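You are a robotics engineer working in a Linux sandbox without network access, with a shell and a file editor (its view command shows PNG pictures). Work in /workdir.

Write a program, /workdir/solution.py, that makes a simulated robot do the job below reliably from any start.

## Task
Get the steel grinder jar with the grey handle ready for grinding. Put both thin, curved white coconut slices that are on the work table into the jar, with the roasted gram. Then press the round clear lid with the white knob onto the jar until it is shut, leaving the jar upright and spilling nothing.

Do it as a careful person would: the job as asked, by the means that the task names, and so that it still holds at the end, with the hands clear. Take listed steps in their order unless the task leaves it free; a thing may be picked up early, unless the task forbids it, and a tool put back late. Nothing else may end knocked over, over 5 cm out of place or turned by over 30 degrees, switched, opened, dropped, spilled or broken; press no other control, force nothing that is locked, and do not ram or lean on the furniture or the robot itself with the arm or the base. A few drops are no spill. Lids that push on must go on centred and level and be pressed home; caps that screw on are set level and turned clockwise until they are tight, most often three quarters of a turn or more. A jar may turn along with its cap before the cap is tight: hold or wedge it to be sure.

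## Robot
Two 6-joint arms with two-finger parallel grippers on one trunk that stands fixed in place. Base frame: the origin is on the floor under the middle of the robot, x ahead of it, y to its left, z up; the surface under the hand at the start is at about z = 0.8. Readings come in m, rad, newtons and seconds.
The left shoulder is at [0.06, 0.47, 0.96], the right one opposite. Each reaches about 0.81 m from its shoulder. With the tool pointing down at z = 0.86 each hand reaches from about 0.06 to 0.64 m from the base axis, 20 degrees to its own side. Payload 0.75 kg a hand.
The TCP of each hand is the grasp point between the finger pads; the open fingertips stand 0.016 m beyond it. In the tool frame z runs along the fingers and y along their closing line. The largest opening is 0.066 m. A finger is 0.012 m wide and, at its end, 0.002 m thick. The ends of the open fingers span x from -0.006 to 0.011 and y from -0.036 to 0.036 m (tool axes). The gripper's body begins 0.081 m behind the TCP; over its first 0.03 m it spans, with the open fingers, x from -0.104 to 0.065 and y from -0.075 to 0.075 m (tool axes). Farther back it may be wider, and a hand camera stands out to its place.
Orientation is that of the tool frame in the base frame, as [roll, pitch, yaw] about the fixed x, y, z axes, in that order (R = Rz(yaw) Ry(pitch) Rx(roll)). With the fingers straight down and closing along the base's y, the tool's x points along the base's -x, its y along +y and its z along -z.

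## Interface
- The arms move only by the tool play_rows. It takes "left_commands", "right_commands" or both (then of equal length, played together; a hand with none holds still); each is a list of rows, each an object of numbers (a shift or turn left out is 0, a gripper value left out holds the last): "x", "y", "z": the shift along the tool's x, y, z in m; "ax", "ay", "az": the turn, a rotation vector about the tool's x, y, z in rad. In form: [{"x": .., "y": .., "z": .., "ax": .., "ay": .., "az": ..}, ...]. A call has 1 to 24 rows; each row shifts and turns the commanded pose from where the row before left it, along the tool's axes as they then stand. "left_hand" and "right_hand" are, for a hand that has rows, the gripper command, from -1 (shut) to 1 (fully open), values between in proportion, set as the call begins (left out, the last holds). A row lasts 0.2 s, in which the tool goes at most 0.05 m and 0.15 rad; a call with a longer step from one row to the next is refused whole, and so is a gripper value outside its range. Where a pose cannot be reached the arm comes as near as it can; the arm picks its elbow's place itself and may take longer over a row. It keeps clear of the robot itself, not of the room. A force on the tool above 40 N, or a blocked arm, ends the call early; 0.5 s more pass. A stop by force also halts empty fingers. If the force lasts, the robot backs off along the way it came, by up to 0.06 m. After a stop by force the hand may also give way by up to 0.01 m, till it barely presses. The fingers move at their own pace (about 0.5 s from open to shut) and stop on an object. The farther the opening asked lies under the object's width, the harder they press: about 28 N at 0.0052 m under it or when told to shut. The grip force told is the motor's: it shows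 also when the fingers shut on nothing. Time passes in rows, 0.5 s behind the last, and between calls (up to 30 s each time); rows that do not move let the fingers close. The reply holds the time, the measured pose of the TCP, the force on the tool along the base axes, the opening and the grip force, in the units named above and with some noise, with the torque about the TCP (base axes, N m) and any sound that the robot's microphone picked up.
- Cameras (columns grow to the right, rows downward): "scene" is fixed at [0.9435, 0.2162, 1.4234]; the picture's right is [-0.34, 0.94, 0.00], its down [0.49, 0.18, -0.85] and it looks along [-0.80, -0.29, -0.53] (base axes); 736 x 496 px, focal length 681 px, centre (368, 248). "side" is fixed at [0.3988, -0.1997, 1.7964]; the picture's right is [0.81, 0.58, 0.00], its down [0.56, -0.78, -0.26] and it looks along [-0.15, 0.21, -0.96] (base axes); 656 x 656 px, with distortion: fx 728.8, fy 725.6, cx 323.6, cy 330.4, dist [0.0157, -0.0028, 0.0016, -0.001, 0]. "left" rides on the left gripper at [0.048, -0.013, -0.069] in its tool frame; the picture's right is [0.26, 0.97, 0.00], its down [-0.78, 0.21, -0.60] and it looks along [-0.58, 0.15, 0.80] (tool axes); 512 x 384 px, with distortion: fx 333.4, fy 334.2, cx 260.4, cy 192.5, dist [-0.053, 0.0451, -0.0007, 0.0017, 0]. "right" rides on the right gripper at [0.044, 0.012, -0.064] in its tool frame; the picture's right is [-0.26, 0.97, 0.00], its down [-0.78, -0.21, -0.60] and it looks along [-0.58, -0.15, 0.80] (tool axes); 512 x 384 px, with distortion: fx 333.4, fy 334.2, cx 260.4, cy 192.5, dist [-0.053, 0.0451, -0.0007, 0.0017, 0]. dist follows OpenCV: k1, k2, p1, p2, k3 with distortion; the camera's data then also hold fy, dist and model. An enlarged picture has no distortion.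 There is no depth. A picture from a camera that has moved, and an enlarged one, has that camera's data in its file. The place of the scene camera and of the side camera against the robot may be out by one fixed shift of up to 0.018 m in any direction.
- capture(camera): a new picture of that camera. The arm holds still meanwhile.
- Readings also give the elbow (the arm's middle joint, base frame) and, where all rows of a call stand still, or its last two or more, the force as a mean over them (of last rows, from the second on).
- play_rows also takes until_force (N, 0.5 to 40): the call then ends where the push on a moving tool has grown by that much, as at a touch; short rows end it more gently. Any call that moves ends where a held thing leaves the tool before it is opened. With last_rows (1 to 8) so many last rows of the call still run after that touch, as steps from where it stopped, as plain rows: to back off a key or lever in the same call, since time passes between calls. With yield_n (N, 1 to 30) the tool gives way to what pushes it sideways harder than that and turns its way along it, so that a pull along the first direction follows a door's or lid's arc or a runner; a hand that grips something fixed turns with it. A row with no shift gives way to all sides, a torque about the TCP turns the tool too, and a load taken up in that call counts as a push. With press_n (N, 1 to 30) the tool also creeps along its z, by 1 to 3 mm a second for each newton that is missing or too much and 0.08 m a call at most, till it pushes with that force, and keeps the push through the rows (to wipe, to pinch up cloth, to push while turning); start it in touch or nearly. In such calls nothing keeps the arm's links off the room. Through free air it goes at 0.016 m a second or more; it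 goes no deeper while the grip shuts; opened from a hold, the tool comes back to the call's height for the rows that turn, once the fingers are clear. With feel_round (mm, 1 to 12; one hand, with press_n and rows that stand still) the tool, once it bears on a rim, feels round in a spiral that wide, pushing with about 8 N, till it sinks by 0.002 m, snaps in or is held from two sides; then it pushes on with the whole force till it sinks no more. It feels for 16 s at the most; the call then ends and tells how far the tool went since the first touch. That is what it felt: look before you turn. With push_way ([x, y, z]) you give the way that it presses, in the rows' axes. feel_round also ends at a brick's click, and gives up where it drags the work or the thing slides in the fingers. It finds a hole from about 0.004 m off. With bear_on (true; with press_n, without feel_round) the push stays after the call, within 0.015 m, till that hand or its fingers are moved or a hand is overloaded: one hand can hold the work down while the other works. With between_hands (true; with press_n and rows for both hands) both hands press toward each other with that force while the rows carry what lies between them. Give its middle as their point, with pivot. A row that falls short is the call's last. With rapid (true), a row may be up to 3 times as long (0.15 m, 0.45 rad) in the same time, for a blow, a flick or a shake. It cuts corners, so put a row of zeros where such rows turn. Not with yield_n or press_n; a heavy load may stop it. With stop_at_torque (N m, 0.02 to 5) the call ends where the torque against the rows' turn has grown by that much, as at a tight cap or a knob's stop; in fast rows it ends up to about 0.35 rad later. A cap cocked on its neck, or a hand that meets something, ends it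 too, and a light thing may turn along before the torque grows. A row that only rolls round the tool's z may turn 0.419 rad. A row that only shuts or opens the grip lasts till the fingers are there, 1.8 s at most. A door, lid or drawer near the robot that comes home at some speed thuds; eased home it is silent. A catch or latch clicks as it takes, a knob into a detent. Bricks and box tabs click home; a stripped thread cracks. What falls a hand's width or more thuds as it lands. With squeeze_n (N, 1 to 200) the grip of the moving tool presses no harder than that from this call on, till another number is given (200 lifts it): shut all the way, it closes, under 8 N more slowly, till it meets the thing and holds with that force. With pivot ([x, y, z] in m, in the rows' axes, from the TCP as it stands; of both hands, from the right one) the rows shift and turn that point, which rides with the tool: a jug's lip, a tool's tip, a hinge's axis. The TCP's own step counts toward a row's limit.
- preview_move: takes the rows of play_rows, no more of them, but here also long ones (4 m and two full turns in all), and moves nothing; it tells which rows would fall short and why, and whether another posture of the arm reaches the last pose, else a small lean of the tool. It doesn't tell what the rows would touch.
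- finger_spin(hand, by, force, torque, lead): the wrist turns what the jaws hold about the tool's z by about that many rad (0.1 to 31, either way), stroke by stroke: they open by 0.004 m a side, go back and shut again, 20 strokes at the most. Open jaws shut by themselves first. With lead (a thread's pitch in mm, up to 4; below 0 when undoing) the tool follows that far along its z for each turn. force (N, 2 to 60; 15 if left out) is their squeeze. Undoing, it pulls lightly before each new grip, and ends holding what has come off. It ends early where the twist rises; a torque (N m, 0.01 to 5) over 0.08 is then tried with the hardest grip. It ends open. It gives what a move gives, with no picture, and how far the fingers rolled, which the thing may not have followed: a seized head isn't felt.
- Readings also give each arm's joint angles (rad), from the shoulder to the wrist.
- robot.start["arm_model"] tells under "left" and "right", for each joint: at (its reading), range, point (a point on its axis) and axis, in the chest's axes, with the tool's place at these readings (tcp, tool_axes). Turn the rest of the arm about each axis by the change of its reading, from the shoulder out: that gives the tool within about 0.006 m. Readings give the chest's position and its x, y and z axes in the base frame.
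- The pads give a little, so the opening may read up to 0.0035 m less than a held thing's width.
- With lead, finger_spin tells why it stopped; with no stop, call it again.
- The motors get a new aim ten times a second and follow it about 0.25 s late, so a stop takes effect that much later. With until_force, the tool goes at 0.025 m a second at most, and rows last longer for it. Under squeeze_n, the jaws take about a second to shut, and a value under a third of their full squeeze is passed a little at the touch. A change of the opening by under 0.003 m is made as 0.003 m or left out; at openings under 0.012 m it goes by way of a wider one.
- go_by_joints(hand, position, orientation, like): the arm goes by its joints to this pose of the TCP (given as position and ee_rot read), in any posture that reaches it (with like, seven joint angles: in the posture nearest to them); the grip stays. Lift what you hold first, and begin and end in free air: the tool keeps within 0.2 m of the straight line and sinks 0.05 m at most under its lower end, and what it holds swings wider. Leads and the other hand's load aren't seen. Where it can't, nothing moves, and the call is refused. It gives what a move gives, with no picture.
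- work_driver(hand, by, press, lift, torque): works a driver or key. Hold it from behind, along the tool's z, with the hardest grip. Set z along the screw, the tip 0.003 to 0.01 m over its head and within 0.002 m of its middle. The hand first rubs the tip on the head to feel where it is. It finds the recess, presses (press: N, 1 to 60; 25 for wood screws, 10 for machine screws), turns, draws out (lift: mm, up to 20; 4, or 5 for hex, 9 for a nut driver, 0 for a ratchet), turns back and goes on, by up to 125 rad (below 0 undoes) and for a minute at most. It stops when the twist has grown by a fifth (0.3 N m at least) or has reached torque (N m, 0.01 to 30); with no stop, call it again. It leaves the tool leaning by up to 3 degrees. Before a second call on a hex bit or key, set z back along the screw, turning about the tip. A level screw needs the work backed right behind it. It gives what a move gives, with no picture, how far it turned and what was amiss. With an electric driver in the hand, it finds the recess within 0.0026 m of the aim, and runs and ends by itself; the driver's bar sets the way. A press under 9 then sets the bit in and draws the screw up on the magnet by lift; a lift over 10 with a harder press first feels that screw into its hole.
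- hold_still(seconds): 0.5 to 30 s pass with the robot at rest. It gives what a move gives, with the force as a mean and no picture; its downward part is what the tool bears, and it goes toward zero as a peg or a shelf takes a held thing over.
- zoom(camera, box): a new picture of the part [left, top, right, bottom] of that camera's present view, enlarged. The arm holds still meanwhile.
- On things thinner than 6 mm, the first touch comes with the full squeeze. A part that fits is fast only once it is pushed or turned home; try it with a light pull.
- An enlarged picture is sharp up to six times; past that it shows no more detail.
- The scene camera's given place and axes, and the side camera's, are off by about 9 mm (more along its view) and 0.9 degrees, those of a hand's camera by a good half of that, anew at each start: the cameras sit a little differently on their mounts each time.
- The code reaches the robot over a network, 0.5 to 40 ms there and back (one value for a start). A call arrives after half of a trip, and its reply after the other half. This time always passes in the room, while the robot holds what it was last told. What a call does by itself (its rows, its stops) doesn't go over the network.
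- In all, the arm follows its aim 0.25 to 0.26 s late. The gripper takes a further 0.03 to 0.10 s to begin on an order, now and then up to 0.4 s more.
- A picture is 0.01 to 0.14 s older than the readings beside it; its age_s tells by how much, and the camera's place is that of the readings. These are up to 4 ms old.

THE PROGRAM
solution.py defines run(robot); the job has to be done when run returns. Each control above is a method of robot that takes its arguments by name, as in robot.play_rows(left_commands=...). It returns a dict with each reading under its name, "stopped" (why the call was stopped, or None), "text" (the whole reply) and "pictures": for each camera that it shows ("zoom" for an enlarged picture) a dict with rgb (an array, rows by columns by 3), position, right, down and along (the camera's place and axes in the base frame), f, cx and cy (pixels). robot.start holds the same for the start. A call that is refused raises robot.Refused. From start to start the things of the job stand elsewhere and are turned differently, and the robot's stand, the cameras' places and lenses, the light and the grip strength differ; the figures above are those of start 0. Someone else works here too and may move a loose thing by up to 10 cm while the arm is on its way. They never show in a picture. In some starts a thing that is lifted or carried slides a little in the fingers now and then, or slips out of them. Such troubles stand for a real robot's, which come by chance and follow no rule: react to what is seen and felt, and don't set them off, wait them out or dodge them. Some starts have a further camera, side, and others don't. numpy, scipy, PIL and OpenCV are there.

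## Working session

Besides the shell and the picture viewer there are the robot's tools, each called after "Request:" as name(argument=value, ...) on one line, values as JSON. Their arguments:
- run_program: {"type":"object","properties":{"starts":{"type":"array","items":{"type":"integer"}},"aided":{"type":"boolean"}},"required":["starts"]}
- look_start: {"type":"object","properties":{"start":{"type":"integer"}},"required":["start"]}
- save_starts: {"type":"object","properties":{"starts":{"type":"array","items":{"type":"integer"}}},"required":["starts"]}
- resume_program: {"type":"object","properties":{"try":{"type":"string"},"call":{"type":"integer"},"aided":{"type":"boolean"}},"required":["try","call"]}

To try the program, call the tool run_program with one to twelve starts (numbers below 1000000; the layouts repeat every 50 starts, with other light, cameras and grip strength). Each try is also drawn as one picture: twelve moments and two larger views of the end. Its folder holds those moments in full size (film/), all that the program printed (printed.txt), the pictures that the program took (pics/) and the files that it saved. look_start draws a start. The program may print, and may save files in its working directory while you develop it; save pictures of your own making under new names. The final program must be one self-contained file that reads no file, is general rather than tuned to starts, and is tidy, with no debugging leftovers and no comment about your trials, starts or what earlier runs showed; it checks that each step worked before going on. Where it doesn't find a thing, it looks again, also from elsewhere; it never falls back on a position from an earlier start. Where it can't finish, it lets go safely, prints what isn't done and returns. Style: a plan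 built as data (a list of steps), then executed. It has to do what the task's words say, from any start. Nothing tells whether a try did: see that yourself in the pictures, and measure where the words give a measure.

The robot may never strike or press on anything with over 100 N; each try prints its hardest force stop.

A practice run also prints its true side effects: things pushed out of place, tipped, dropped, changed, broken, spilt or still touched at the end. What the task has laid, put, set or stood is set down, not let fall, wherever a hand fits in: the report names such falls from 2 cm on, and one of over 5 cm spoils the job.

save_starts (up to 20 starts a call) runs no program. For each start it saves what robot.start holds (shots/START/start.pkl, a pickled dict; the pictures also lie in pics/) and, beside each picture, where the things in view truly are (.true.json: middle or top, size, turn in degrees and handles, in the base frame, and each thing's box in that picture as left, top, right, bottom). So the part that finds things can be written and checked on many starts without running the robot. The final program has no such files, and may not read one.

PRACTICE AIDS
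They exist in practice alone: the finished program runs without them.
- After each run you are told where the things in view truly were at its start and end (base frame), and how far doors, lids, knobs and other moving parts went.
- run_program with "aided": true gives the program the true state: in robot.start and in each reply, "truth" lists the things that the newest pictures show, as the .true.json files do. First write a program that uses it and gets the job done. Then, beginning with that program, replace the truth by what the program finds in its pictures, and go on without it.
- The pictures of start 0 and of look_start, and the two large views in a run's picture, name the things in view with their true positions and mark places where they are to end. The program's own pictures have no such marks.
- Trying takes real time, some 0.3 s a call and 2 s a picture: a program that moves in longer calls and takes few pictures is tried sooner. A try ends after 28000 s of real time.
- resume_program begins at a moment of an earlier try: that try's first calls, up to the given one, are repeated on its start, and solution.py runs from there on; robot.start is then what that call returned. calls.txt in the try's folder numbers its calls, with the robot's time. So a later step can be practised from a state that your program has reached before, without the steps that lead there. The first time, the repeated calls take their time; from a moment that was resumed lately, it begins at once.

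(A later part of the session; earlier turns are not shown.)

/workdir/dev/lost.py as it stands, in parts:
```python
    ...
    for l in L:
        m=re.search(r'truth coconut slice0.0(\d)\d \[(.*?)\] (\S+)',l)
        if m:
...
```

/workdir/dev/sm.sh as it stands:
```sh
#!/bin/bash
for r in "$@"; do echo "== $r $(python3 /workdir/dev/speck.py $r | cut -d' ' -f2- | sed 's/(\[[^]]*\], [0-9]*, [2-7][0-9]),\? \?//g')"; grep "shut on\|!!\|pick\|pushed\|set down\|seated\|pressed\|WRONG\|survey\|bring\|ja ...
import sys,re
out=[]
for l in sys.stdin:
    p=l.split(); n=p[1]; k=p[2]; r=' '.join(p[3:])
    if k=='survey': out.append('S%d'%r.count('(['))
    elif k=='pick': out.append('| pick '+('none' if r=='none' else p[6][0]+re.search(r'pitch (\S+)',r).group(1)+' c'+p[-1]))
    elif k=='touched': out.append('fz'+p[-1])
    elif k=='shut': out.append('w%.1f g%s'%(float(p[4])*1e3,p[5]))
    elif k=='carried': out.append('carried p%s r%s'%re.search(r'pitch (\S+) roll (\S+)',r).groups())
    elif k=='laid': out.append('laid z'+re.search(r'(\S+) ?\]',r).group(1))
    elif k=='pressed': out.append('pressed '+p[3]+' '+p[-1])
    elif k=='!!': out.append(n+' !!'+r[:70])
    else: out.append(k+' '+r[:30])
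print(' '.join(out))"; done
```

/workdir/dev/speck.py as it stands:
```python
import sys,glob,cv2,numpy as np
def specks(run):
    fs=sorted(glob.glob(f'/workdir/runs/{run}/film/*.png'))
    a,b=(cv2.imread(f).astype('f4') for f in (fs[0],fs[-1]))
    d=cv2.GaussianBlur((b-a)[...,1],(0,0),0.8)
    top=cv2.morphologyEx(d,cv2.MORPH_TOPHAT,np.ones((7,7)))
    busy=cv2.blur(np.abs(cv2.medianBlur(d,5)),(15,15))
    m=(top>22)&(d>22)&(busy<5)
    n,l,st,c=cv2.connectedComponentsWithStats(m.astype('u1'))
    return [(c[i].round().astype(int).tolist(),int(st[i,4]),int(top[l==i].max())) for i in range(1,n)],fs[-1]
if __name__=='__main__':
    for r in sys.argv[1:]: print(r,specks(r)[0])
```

```bash
cd /workdir; for s in 0 3 6 12 23 26; do dev/sm.sh 050_start$s | cut -c1-2300; done
```

```text
== 050_start0 []
S2 | pick r0 c0.7 fz4.63 w42.5 g5.6 carried p0 r0 #72 !!DROP r 0.08 [('52', 0.283, np.float64(0.803)), ('43', 0.099, np.float6 S2 | pick r10 c5.2 fz6.52 w42.2 g5.2 carried p10 r0 #151 !!DROP r 0.081 [('52', 0.283, np.float64(0.803)), ('43', 0.093, np.float S2 | pick none fz5.28 pushed  S2 | pick none fz3.6 pushed  S2 | pick none fz4.35 pushed  S2 | pick r10 c4.8 fz3.65 w42.5 g5.0 carried p10 r0 laid z86.1 | pick r0 c0.0 fz5.12 w6.7 g19.7 carried p0 r0 #519 !!DROP r 0.057 [('52', 0.087, np.float64(0.803)), ('43', 0.029, np.float S1 | pick none fz3.42 pushed  S1 | pick r0 c5.2 fz3.8 w9.6 g12.2 carried p0 r-10 #701 !!DROP r 0.083 [('52', 0.106, np.float64(0.803)), ('43', 0.029, np.float S1 | pick none fz3.43 pushed  S1 | pick none fz3.02 pushed  S1 | pick r0 c2.3 fz3.63 w7.0 g6.0 carried p0 r10 laid z84.7 | pick l0 c0.0 bring 0.3s True seated True pressed True -4.5]
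== 050_start3 []
S2 | pick r0 c0.9 fz4.71 w7.2 g17.1 carried p10 r0 #73 !!DROP r 0.066 [('52', 0.128, np.float64(0.803)), ('43', 0.201, np.float S2 | pick r0 c3.7 fz4.25 w6.0 g8.8 carried p0 r20 #152 !!DROP r 0.068 [('52', 0.175, np.float64(0.803)), ('43', 0.201, np.float S2 | pick r0 c0.4 fz6.56 w46.4 g5.8 carried p10 r0 laid z87.8 | pick none fz3.48 pushed  S1 | pick r0 c4.4 fz6.37 w9.6 g5.8 carried p10 r-10 #375 !!DROP r 0.059 [('52', 0.087, np.float64(0.803)), ('43', 0.006, np.float S1 | pick none fz3.87 pushed  S1 | pick none fz3.74 pushed  S1 | pick none fz3.37 pushed  S1 | pick r0 c0.2 fz4.29 w7.6 g5.4 carried p10 r0 #743 !!DROP r 0.055 [('52', 0.034, np.float64(0.86)), ('43', 0.005, np.float6 S0 | pick l0 c0.0 bring 0.3s True seated True pressed True 2.1]
== 050_start6 []
S2 | pick r0 c0.4 fz3.51 w7.8 g8.1 carried p0 r20 #75 !!DROP r 0.077 [('52', 0.132, np.float64(0.803)), ('43', 0.188, np.float S2 | pick r0 c3.0 fz3.52 w6.1 g22.6 carried p20 r10 #154 !!DROP r 0.068 [('52', 0.203, np.float64(0.803)), ('43', 0.188, np.float S2 | pick r0 c0.2 fz3.64 w6.5 g14.2 carried p0 r-20 laid z85.8 | pick r0 c9.4 fz6.06 w41.8 g6.6 carried p20 r0 #277 !!DROP r 0.067 [('52', 0.017, np.float64(0.86)), ('43', 0.095, np.float6 S1 | pick none fz3.22 pushed  S1 | pick none fz4.38 pushed  S1 | pick r10 c2.2 fz4.41 w42.2 g5.4 carried p20 r0 #545 !!DROP r 0.058 [('52', 0.016, np.float64(0.859)), ('43', 0.22, np.float6 S1 | pick r0 c0.4 fz4.41 #622 !!pinch the fingers have missed the slice S1 | pick r0 c0.3 fz4.37 w42.8 g5.2 carried p20 r0 laid z87.8 | pick l0 c0.0 bring 0.3s True seated True pressed True -2.7]
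== 050_start12 []
S2 | pick r0 c0.4 fz3.21 w41.8 g6.9 carried p30 r0 #73 !!DROP r 0.071 [('52', 0.243, np.float64(0.803)), ('43', 0.074, np.float S2 | pick none fz3.51 pushed  S1 | pick r0 c0.1 fz3.84 w6.7 g20.9 carried p29 r10 #244 !!DROP r 0.063 [('52', 0.118, np.float64(0.803)), ('43', 0.071, np.float S2 | pick none | pick none S2 | pick none | pick none S1 | pick none fz3.39 pushed  S2 | pick none | pick none S1 | pick none fz3.55 pushed  S2 | pick none | pick none S1 | pick r0 c0.4 fz3.65 w5.8 g7.7 carried p29 r10 laid z88. S1 | pick none | pick none S0 S1 | pick none | pick none S0 S1 | pick none | pick none S0 S1 | pick none | pick none S0 S1 | pick none | pick none S1 | pick none | pick none S0 S1 | pick none | pick none S0
== 050_start23 []
S2 | pick l10 c4.3 fz3.2 w42.5 g5.5 carried p10 r0 S2 | pick none | pick none S2 | pick none | pick none S2 | pick none | pick none S2 | pick none | pick none S2 | pick none | pick none S2 | pick none | pick none S2 | pick none | pick none S2 | pick none | pick none S2 | pick none | pick none S2 | pick none | pick none S2 | pick none | pick none S2 | pick none | pick none S2 | pick none | pick none
== 050_start26 [([427, 177], 8, 81), ]
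S2 | pick r0 c0.5 fz3.61 w41.8 g5.2 carried p20 r0 #72 !!DROP r 0.069 [('52', 0.15, np.float64(0.803)), ('43', 0.2, np.float64( S2 | pick r0 c0.6 fz5.15 w42.5 g5.1 #145 !!carry the right arm was stopped in row 8 (right hand): the held thing  S2 | pick l10 c3.2 #201 !!check_jar the jar is no longer in sight S2 | pick l10 c3.1 #256 !!check_jar the jar is no longer in sight S2 | pick l0 c1.6 fz4.09 w42.5 g5.3 carried p10 r0 #334 !!check_jar the jar is no longer in sight #339 !!carry the left arm was stopped in row 5 (left hand): the held thing le #339 !!set_down the left arm was stopped in row 5 (left hand): the held thing S2 | pick r10 c2.3 fz3.38 w40.5 g6.4 #407 !!lift the right arm was stopped in row 5 (right hand): the held thing l S2 | pick r10 c2.4 fz4.51 w38.8 g5.0 #475 !!lift the right arm was stopped in row 5 (right hand): the held thing l S2 | pick none fz3.49 pushed  S2 | pick r0 c0.8 fz4.7 w6.8 g16.6 carried p0 r20 #642 !!DROP r 0.08 [('52', 0.101, np.float64(0.803)), ('43', 0.165, np.float6 S2 | pick r0 c0.2 fz5.71 w43.9 g5.6 carried p20 r0 laid z87.9 | pick none fz3.47 pushed  S1 | pick r0 c0.2 fz3.63 w6.8 g5.8 carried p0 r20 #865 !!DROP r 0.08 [('52', 0.094, np.float64(0.803)), ('43', 0.02, np.float64 S1 | pick none fz3.49 pushed  S1 | pick r0 c0.1 fz4.06 w6.5 g8.7 carried p0 r20 #1047 !!DROP r 0.059 [('52', 0.148, np.float64(0.803)), ('43', 0.02, np.float6 S1 | pick r0 c0.5 fz5.93 w7.1 g21.0 carried p0 r20 laid z85.8 | pick l0 c0.0 bring 0.3s True seated True pressed True -0.6]
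```

```bash
cd /workdir; grep "truth coco\|DROP\|laid\|pushed\|shut on\|lifted\|carried" runs/050_start0/log.txt | sed 's/truth coconut slice//; s/np.float64//g' | awk '{ if ($0 ~ /0\.0[45][23] \[/) { l=$0; n++; if (prevtruth==0) print l; last=l; prevtruth=1 } else { if (prevtruth && last!="") print last; print; prevtruth=0; last="" } }' | cut -c1-120 | uniq
```

```text
   0.0 #0       0.052 [ 0.488 -0.195  0.803] 34 -31.0
 142.0 #61       0.043 [ 0.281 -0.123  0.803] 7 108.0
 142.0 #61 shut on 0.0425 5.6
 143.6 #62       0.043 [ 0.278 -0.125  0.809] 6 108.0
 144.7 #63       0.043 [ 0.28  -0.123  0.817] 7 108.0
 144.7 #63 lifted 0.0422
 146.3 #64       0.043 [ 0.28  -0.124  0.845] 7 108.0
 152.6 #66       0.043 [ 0.355 -0.118  0.909] 6 153.0
 152.6 #66 carried [  37.5 -140.1  110.5] pitch 0 roll 0 twist -0.1
 155.7 #69       0.043 [ 0.338 -0.054  0.919] 8 153.0
 159.4 #71       0.043 [ 0.298 -0.067  0.801] 172 127.0
 161.0 #72 !! DROP r 0.08 [('52', 0.283, (0.803)), ('43', 0.099, (0.801))]
 313.7 #140       0.043 [ 0.299 -0.066  0.801] 172 128.0
 313.7 #140 shut on 0.0422 5.2
 315.2 #141       0.043 [ 0.295 -0.07   0.803] 172 128.0
 316.6 #142       0.043 [ 0.299 -0.066  0.817] 170 128.0
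 316.6 #142 lifted 0.0422
 319.6 #143       0.043 [ 0.299 -0.067  0.93 ] 171 128.0
 324.2 #145       0.043 [ 0.322 -0.115  0.915] 170 92.0
 324.2 #145 carried [   0.  -145.   111.4] pitch 10 roll 0 twist -0.7
 326.9 #148       0.043 [ 0.321 -0.056  0.911] 171 92.0
 330.0 #150       0.043 [ 0.267 -0.048  0.801] 172 18.0
 331.5 #151 !! DROP r 0.081 [('52', 0.283, (0.803)), ('43', 0.093, (0.801))]
 503.9 #229       0.043 [ 0.274 -0.057  0.802] 175 15.0
 507.4 #231       0.043 [ 0.277 -0.059  0.801] 172 10.0
 521.9 #237 pushed
 684.9 #312       0.043 [ 0.282 -0.063  0.802] 175 15.0
 688.4 #314       0.043 [ 0.287 -0.068  0.801] 172 12.0
 702.0 #320 pushed
 862.7 #394       0.043 [ 0.288 -0.069  0.801] 173 12.0
 867.5 #397       0.043 [ 0.291 -0.074  0.801] 172 6.0
 878.8 #402 pushed
1024.3 #465       0.043 [ 0.291 -0.075  0.802] 172 7.0
1024.3 #465 shut on 0.0425 5.0
1025.8 #466       0.043 [ 0.289 -0.078  0.808] 171 7.0
1027.0 #467       0.043 [ 0.291 -0.076  0.816] 172 7.0
1027.0 #467 lifted 0.0418
1030.2 #468       0.043 [ 0.291 -0.076  0.931] 172 7.0
1034.1 #470       0.043 [ 0.357 -0.115  0.914] 172 1.0
1034.1 #470 carried [  37.5 -140.1  111.4] pitch 10 roll 0 twist 1.0
1037.4 #473       0.043 [ 0.335 -0.048  0.91 ] 171 1.0
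1050.6 #482       0.043 [0.328 0.003 0.859] 175 18.0
1054.6 #484 laid [-0.5  1.9 86.1] cost 4.4
1087.6 #508       0.052 [ 0.487 -0.197  0.804] 10 -30.0
1087.6 #508 shut on 0.0067 19.7
1089.2 #509       0.052 [ 0.483 -0.2    0.808] 9 -30.0
1090.5 #510       0.052 [ 0.488 -0.197  0.819] 8 -30.0
1090.5 #510 lifted 0.0063
1093.1 #511       0.052 [ 0.487 -0.198  0.848] 8 -30.0
1098.9 #513       0.052 [ 0.39  -0.096  0.921] 9 24.0
1098.9 #513 carried [  72.5 -125.6  119. ] pitch 0 roll 0 twist 2.8
1102.3 #516       0.052 [ 0.353 -0.03   0.931] 9 24.0
1105.8 #518       0.043 [0.328 0.003 0.859] 176 18.0
1107.3 #519 !! DROP r 0.057 [('52', 0.087, (0.803)), ('43', 0.029, (0.859))]
1224.0 #562       0.043 [0.328 0.003 0.858] 176 18.0
1309.4 #614       0.052 [ 0.317 -0.103  0.803] 167 52.0
1313.1 #615 pushed
1449.7 #666       0.043 [0.328 0.003 0.858] 178 17.0
1481.8 #688       0.052 [ 0.316 -0.097  0.804] 154 67.0
1481.8 #688 shut on 0.0096 12.2
1483.3 #689       0.052 [ 0.315 -0.101  0.808] 154 67.0
1484.4 #690       0.052 [ 0.317 -0.098  0.817] 154 66.0
1484.4 #690 lifted 0.0096
1486.8 #691       0.052 [ 0.317 -0.097  0.847] 154 66.0
1504.2 #695       0.052 [ 0.318 -0.135  0.923] 163 -75.0
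1504.2 #695 carried [   0.  -145.   120.2] pitch 0 roll -10 twist 1.1
1507.0 #698       0.052 [ 0.316 -0.073  0.923] 164 -75.0
1510.5 #700       0.052 [ 0.298 -0.074  0.803] 15 88.0
1512.0 #701 !! DROP r 0.083 [('52', 0.106, (0.803)), ('43', 0.029, (0.858))]
1692.7 #787       0.052 [ 0.301 -0.074  0.803] 15 88.0
1700.2 #792       0.052 [ 0.331 -0.083  0.803] 15 157.0
1708.0 #795 pushed
1883.5 #880       0.052 [ 0.331 -0.084  0.803] 15 160.0
1891.7 #886       0.052 [ 0.333 -0.123  0.803] 34 164.0
1897.9 #889 pushed
2058.8 #960       0.052 [ 0.333 -0.122  0.803] 24 163.0
2058.8 #960 shut on 0.007 6.0
2060.3 #961       0.052 [ 0.33  -0.125  0.809] 23 163.0
2061.5 #962       0.052 [ 0.334 -0.121  0.819] 25 163.0
2061.5 #962 lifted 0.007
2063.9 #963       0.052 [ 0.333 -0.123  0.845] 25 163.0
2071.2 #965       0.052 [ 0.316 -0.124  0.924] 33 99.0
2071.2 #965 carried [   0. -145.  120.] pitch 0 roll 10 twist -2.0
2074.3 #968       0.052 [ 0.316 -0.051  0.923] 34 100.0
2090.2 #978       0.052 [0.328 0.034 0.86 ] 42 89.0
2090.2 #978 laid [12.3  8.3 84.7] cost 2.0
2092.0 #979       0.052 [0.329 0.034 0.86 ] 37 89.0
2120.0 #1001       0.052 [0.329 0.034 0.859] 37 88.0
2126.7 #1006 lifted 0.0278
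2145.2 #1026       0.052 [0.329 0.034 0.859] 38 86.0
```

```bash
cd /workdir; grep -v "look\|fit " runs/050_start23/log.txt | awk '$1>100 && $1<300' | grep -v "      r " | sed 's/truth coconut slice//; s/np.float64//g' | cut -c1-170 | awk 'NR<=2 || NR>22' | head -50
```

```text
 102.0 #38 calib 5.1s edge 215.7
 102.0 #38 survey 7.0s jar [273.6  90.3] -102 lid [387.9 247.3 800. ] [([395.4, 2.7], [18.6, 47.9, 8.6], 0.57), ([417.3, 66.8], [35.4, 56.2, 8.6], 0.44)]
 140.8 #61      l [399.5  12.9 817.1] F [-1.24  1.36  3.2 ] w 0.066 g 0.1  
 140.8 #61 touched [0.1 0.8 1.9] 3.2
 144.1 #62      l [400.   12.2 816.9] F [ 2.52 -2.7   5.67] w 0.0425 g 5.5  
 144.1 #62       0.043 [0.401 0.009 0.803] 7 177.0
 144.1 #62 shut on 0.0425 5.5
 145.6 #63      l [397.1  15.5 817.4] F [ 2.9 -3.4 -6.7] w 0.0422 g 5.1  
 145.6 #63       0.043 [0.399 0.012 0.803] 7 177.0
 146.9 #64      l [399.7  12.7 830.1] F [-1.3  1.7 -8.4] w 0.0422 g 5.1  
 146.9 #64       0.043 [0.401 0.009 0.816] 7 177.0
 146.9 #64 lifted 0.0422
 149.8 #65       0.043 [0.402 0.009 0.818] 7 177.0
 151.4 #66       0.043 [0.403 0.009 0.819] 7 177.0
 153.0 #68      l [400.1  14.3 860.1] F [-2.1  3.6 -7.7] w 0.0422 g 5.0  
 153.0 #68       0.043 [0.402 0.011 0.846] 7 177.0
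 156.7 #69      l [378.  -13.9 861.5] F [ 17.1 -23.7  -2.7] w 0.0422 g 4.9  
 156.7 #69       0.043 [ 0.381 -0.017  0.848] 6 -146.0
 158.7 #70      l [373.7 -10.4 926.1] F [-1.7  4.1 -8.1] w 0.0422 g 4.7  
 158.7 #70       0.043 [ 0.377 -0.013  0.912] 7 -146.0
 158.7 #70 carried [ 102.5 -102.5  111.4] pitch 10 roll 0 twist -0.3
 158.7 #72 jar True [273.7  91.6]
 160.7 #73      l [352.    9.1 931.1] F [ 0.8 -2.6  1.1] w 0.029 g 0.2 stopped in row 5 (left hand): the held thing left the tool; the commanded pose is now the measured 
 160.7 #73       0.043 [ 0.231 -0.036  0.801] 172 -109.0
 162.2 #74      l [352.    9.1 931. ] F [ 1.26 -1.86  0.75] w 0.029 g 0.0  
 163.9 #75      l [352.1   9.  931.2] F [-4.52  6.63 -2.44] w 0.041 g 0.1  
 165.5 #76      l [351.6  10.2 947.2] F [-3.9  5.6 -9. ] w 0.041 g 0.0  
 167.0 #77      l [351.3   9.1 990.5] F [-2.1  3.  -9.9] w 0.041 g 0.1  
 174.8 #80      l [351.3   8.3 995.5] F [-2.97  4.29 -8.57] w 0.066 g 0.1  
 178.7 #81      l [ 200.   272.9 1103.1] F [  7.6 -10.2   7.4] w 0.066 g 0.1  
 181.7 #83      l [ 217.7   79.  1073. ] F [ -9.6  19.1 -11.7] w 0.066 g 0.0  
 187.3 #85      l [ 342.1  283.7 1077.9] F [ 13.2 -10.7   8.9] w 0.066 g 0.0  
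 190.4 #86      l [ 381.3  359.6 1083. ] F [ 3.4 -2.  -0.7] w 0.066 g 0.0  
 193.5 #88      l [356.3 202.1 993.5] F [-11.3  10.5  -4.7] w 0.066 g 0.1  
 199.2 #90      l [ 500.8  217.4 1021.2] F [-20.5  11.2  -9.3] w 0.066 g 0.1  
 199.9 #91      l [ 501.   217.4 1021.3] F [-19.6   10.99  -8.42] w 0.066 g 0.1  
 205.5 #93      l [ 450.1  156.2 1012.8] F [ 8.2 -7.   6.3] w 0.066 g 0.1  
 210.8 #94      l [ 357.5   59.1 1002. ] F [-6.3 10.3 -1.6] w 0.066 g 0.0  
 214.1 #95      l [ 339.6   40.3 1001.1] F [-14.2  21.9  -9.4] w 0.066 g 0.1  
 219.7 #97      l [ 288.9  339.2 1052.5] F [10.8 -6.9  5.6] w 0.066 g 0.0  
 223.6 #98      l [ 256.7  501.3 1077.6] F [ -0.2  -1.  -10.3] w 0.066 g 0.2  
 275.0 #117 survey 6.3s jar [273.7  90. ] -102 lid [387.9 247.3 800. ] [([222.1, -42.1], [16.2, 37.3, 8.2], 0.5), ([416.9, 66.5], [34.8, 55.9, 8.8], 0.45)]
 275.0 #117 pick none
 275.0 #117 pick none
 279.3 #118      l [ 256.5  501.7 1082. ] F [1.15 0.07 0.02] w 0.066 g 0.1  
 282.4 #120      l [ 256.5  501.7 1082. ] F [1.15 0.1  0.02] w 0.066 g 0.1  
 287.7 #121      l [ 198.2  265.8 1096.7] F [ -6.3   8.7 -10.8] w 0.066 g 0.0  
 290.5 #123      l [ 218.8   78.7 1078.4] F [ -8.9  20.  -12.2] w 0.066 g 0.1  
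 296.1 #125      l [ 342.3  285.  1077.5] F [ 13.2 -10.8   7.7] w 0.066 g 0.2  
 299.2 #126      l [ 381.3  360.5 1081.9] F [13.4 -7.7  7.6] w 0.066 g 0.0  
```

```bash
cd /workdir; ls dev dev/src; wc -l dev/src/*; cat dev/build.sh
```

```text
dev:
a.png
b.png
ba.py
ba_004_start0.pkl
ba_004_start4.pkl
base.py
build.sh
dbg.py
dbg_v4.py
e11.py
e12.py
e13.py
e14.py
e15.py
e16.py
e17.py
e18.py
e19.py
e2.py
e20.py
e21.py
e22.py
e23.py
e24.py
e3.py
e4.py
e5.py
e6.py
e7.py
e8.py
e9.py
fitm.py
kin.py
lg.sh
lids.py
lost.py
m_scene0.png
m_scene1.png
m_side.png
mkpale.py
mont.py
off.py
off2.py
off3.py
pales.pkl
r15.py
r17.py
r22.py
sm.sh
speck.py
src
src_v1
src_v2
src_v3
src_v4
src_v5
src_v6
sub.py
surv.py
survey_part.py
sv.py
tdet.py
vl.py

dev/src:
1_head.py
2_view.py
3_arm.py
4_calib.py
5_detect.py
6_plan.py
7_job.py
  119 dev/src/1_head.py
   79 dev/src/2_view.py
  245 dev/src/3_arm.py
  157 dev/src/4_calib.py
  297 dev/src/5_detect.py
  181 dev/src/6_plan.py
  557 dev/src/7_job.py
 1635 total
#!/bin/bash
# no arg: final; "dbg": with logging wrapper; further args: more files appended
cd /workdir; cat dev/src/*.py > solution.py; for f in "$@"; do cat dev/$f.py >> solution.py; done; python3 -c "import ast;ast.parse(open('solution.py').read())"
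```

```bash
cd /workdir; cat dev/src/1*; cat dev/src/2*
```

```text
"""Puts two coconut slices into a grinder jar and presses the jar's lid shut.

The arms' readings are some millimetres and degrees off, so the program first calibrates both
arms against the grain of the table, as their hand cameras see it. Everything after that is
measured and planned in the table's frame. Poses are 4 x 4 matrices; units are m, rad and N.
"""
from dataclasses import dataclass, replace
from functools import lru_cache
from itertools import product

import cv2
import numpy as np
from scipy import ndimage
from scipy.optimize import least_squares
from scipy.spatial import cKDTree
from scipy.spatial.transform import Rotation

TABLE = 0.8
WORK_AREA = (0.14, -0.48, 0.68, 0.48)       # least x, least y, greatest x, greatest y
UP = np.array([0.0, 0.0, 1.0])

# The hand, in its tool frame.
OPEN = 0.066
FINGERTIP = np.array([0.003, 0.0, 0.016])
FINGER_SECTIONS = (         # z, least x, greatest x, thickness
    (0.016, -0.002, 0.008, 0.002),
    (-0.015, -0.014, 0.013, 0.014),
    (-0.045, -0.026, 0.018, 0.032),
    (-0.065, -0.027, 0.020, 0.034))
HAND_PARTS = (              # least x, greatest x, greatest y, the z at which the part begins
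    (-0.024, 0.024, 0.077, -0.076),
    (-0.033, 0.033, 0.077, -0.092),
    (0.020, 0.068, 0.032, -0.060),
    (-0.113, -0.030, 0.034, -0.092))
CAMERA = np.array([0.046, 0.0, -0.067])
WRIST = np.array([0.0, 0.0, -0.2])
WRIST_REACH = 0.585
FULL_SQUEEZE = 200
LIGHT_PUSH = 5.0        # keeps the fingertips on the table and still lets them slide
CRUISE = 1.19           # the wrist's height at which the hand passes over everything
OVER_THE_JAR = 0.95     # the height at which a load does
DEAD_BAND = np.array([0.003, 0.032, 0.008, 0.003, 0.009, 0.003])    # of each joint's friction


class Trouble(Exception):
    """A step did not work; the text says why."""


# ---------------------------------------------------------------------------------- geometry

def frame(rotation=np.eye(3), position=(0.0, 0.0, 0.0)):
    pose = np.eye(4)
    pose[:3, :3], pose[:3, 3] = rotation, position
    return pose


def turn(vector):
    return cv2.Rodrigues(np.array(vector, float))[0]


def turn_of(rotation):
    return Rotation.from_matrix(rotation).as_rotvec()


def place(pose, points):
    return np.asarray(points) @ pose[:3, :3].T + pose[:3, 3]


def nudge(change, about):
    """The motion that turns by change[3:] about a point and shifts by change[:3]."""
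    rotation = turn(change[3:])
    return frame(rotation, about - rotation @ about + change[:3])


def gap(pose, other):
    """The shift and the turn that lead from one pose to another."""
    return np.r_[other[:3, 3] - pose[:3, 3], turn_of(other[:3, :3] @ pose[:3, :3].T)]


def shifted(pose, shift):
    return frame(position=shift) @ pose


def direction(angle):
    return np.stack([np.cos(angle), np.sin(angle), np.zeros_like(angle)], -1)


def tilt_of(pose):
    return float(np.arccos(min(pose[2, 2], 1.0)))


def apart(point, other):
    """The distance between two points as seen from above."""
    return float(np.hypot(point[0] - other[0], point[1] - other[1]))


def hand_pose(position, heading, pitch=0.0, roll=0.0, point=(0.0, 0.0, 0.0)):
    """The tool pose with its `point` at `position`, the fingers down and the camera facing `heading`.

    A positive pitch swings the fingers toward the heading, about their closing line; a roll
    swings them sideways.
    """
    rotation = turn(UP * heading) @ turn([roll, 0.0, 0.0]) @ turn([0.0, np.pi - pitch, 0.0])
    return frame(rotation, np.asarray(position) - rotation @ point)


def heading_of(pose):
    return np.arctan2(-pose[0, 1], pose[1, 1])


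def finger_corners(side, opening):
    return np.array([(x, side * (opening / 2 + y), z) for z, back, front, thickness in FINGER_SECTIONS
                     for x in (back, front) for y in (0.0, thickness)])


def fingertips(opening):
    return np.vstack([finger_corners(side, opening)[:4] for side in (-1, 1)])


# ---------------------------------------------------------------------------------- pictures

@dataclass
class Grid:
    """A level raster over the table; its columns run along x and its rows along y."""
    box: tuple
    step: float

    @classmethod
    def around(cls, centre, half, step):
        return cls((centre[0] - half, centre[1] - half, centre[0] + half, centre[1] + half), step)

    @property
    def size(self):
        return tuple(round((self.box[i + 2] - self.box[i]) / self.step) + 1 for i in (0, 1))

    def xy(self, cells):
        return np.asarray(cells, float) * self.step + self.box[:2]

    def points(self):
        return self.xy(np.stack(np.meshgrid(*map(np.arange, self.size)), -1))


class View:
    """A hand camera's picture without distortion, and the camera's pose."""

    def __init__(self, picture, opening):
        self.lens = np.array([[picture["f"], 0, picture["cx"]],
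                              [0, picture.get("fy", picture["f"]), picture["cy"]], [0, 0, 1.0]])
        height, width = picture["rgb"].shape[:2]
        bend = np.array(picture.get("dist", np.zeros(5)), float)
        maps = cv2.initUndistortRectifyMap(self.lens, bend, None, self.lens, (width, height), cv2.CV_32F)
        self.rgb = cv2.remap(picture["rgb"], *maps, cv2.INTER_CUBIC, borderMode=cv2.BORDER_REPLICATE)
        self.rgb = self.rgb.astype(np.float32)
        self.clear = np.zeros((height, width), np.uint8)
        self.clear[2:-2, 2:-2] = 1
        axes = np.array([picture["right"], picture["down"], picture["along"]]).T
        self.pose = frame(turn(turn_of(axes)), picture["position"])
        self.opening = opening
        self.joints = None
        self.hand = None

    def pixels(self, points):
        local = (np.asarray(points) - self.pose[:3, 3]) @ self.pose[:3, :3]
        return local[..., :2] / np.maximum(local[..., 2:], 0.005) * self.lens.diagonal()[:2] + self.lens[:2, 2]

    def rays(self, pixels):
        """The rays through these pixels, in the camera's axes."""
        return np.c_[(pixels - self.lens[:2, 2]) / self.lens.diagonal()[:2], np.ones(len(pixels))]

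    def without(self, points, margin=0.012):
        """The mask of clear pixels, less the outline of a convex body and a margin (rad) round it."""
        hull = cv2.convexHull(self.pixels(points).round().astype(np.int32))
        mask = cv2.fillConvexPoly(self.clear.copy(), hull, 0)
        return cv2.polylines(mask, [hull], True, 0, 2 * round(margin * self.lens[0, 0]) + 1)

    def mask_fingers(self):
        for side in (-1, 1):
            self.clear = self.without(place(self.hand, finger_corners(side, self.opening)))

    def from_above(self, grid, height, clear=None, slant=1.1):
        """The picture as it falls on a level plane, and where that is seen at under `slant` from above."""
        corner = np.r_[grid.box[:2], height] - self.pose[:3, 3]
        warp = self.lens @ self.pose[:3, :3].T @ np.c_[np.eye(3)[:, :2] * grid.step, corner]
        blur = 0.4 * grid.step * self.lens[0, 0] / (self.pose[2, 3] - height)
        rgb = cv2.GaussianBlur(self.rgb, (0, 0), blur) if blur > 0.6 else self.rgb
        rgb = cv2.warpPerspective(rgb, warp, grid.size, flags=cv2.INTER_LINEAR | cv2.WARP_INVERSE_MAP)
        seen = cv2.warpPerspective(self.clear if clear is None else clear, warp, grid.size,
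                                   flags=cv2.INTER_NEAREST | cv2.WARP_INVERSE_MAP)
        offset = np.linalg.norm(grid.points() - self.pose[:2, 3], axis=-1)
        return rgb, (seen > 0) & (offset < np.tan(slant) * (self.pose[2, 3] - height))


def masked_blur(image, seen, sigma):
    weight = seen.astype(np.float32)
    return (cv2.GaussianBlur(image * weight, (0, 0), sigma)
            / np.maximum(cv2.GaussianBlur(weight, (0, 0), sigma), 1e-3))
```

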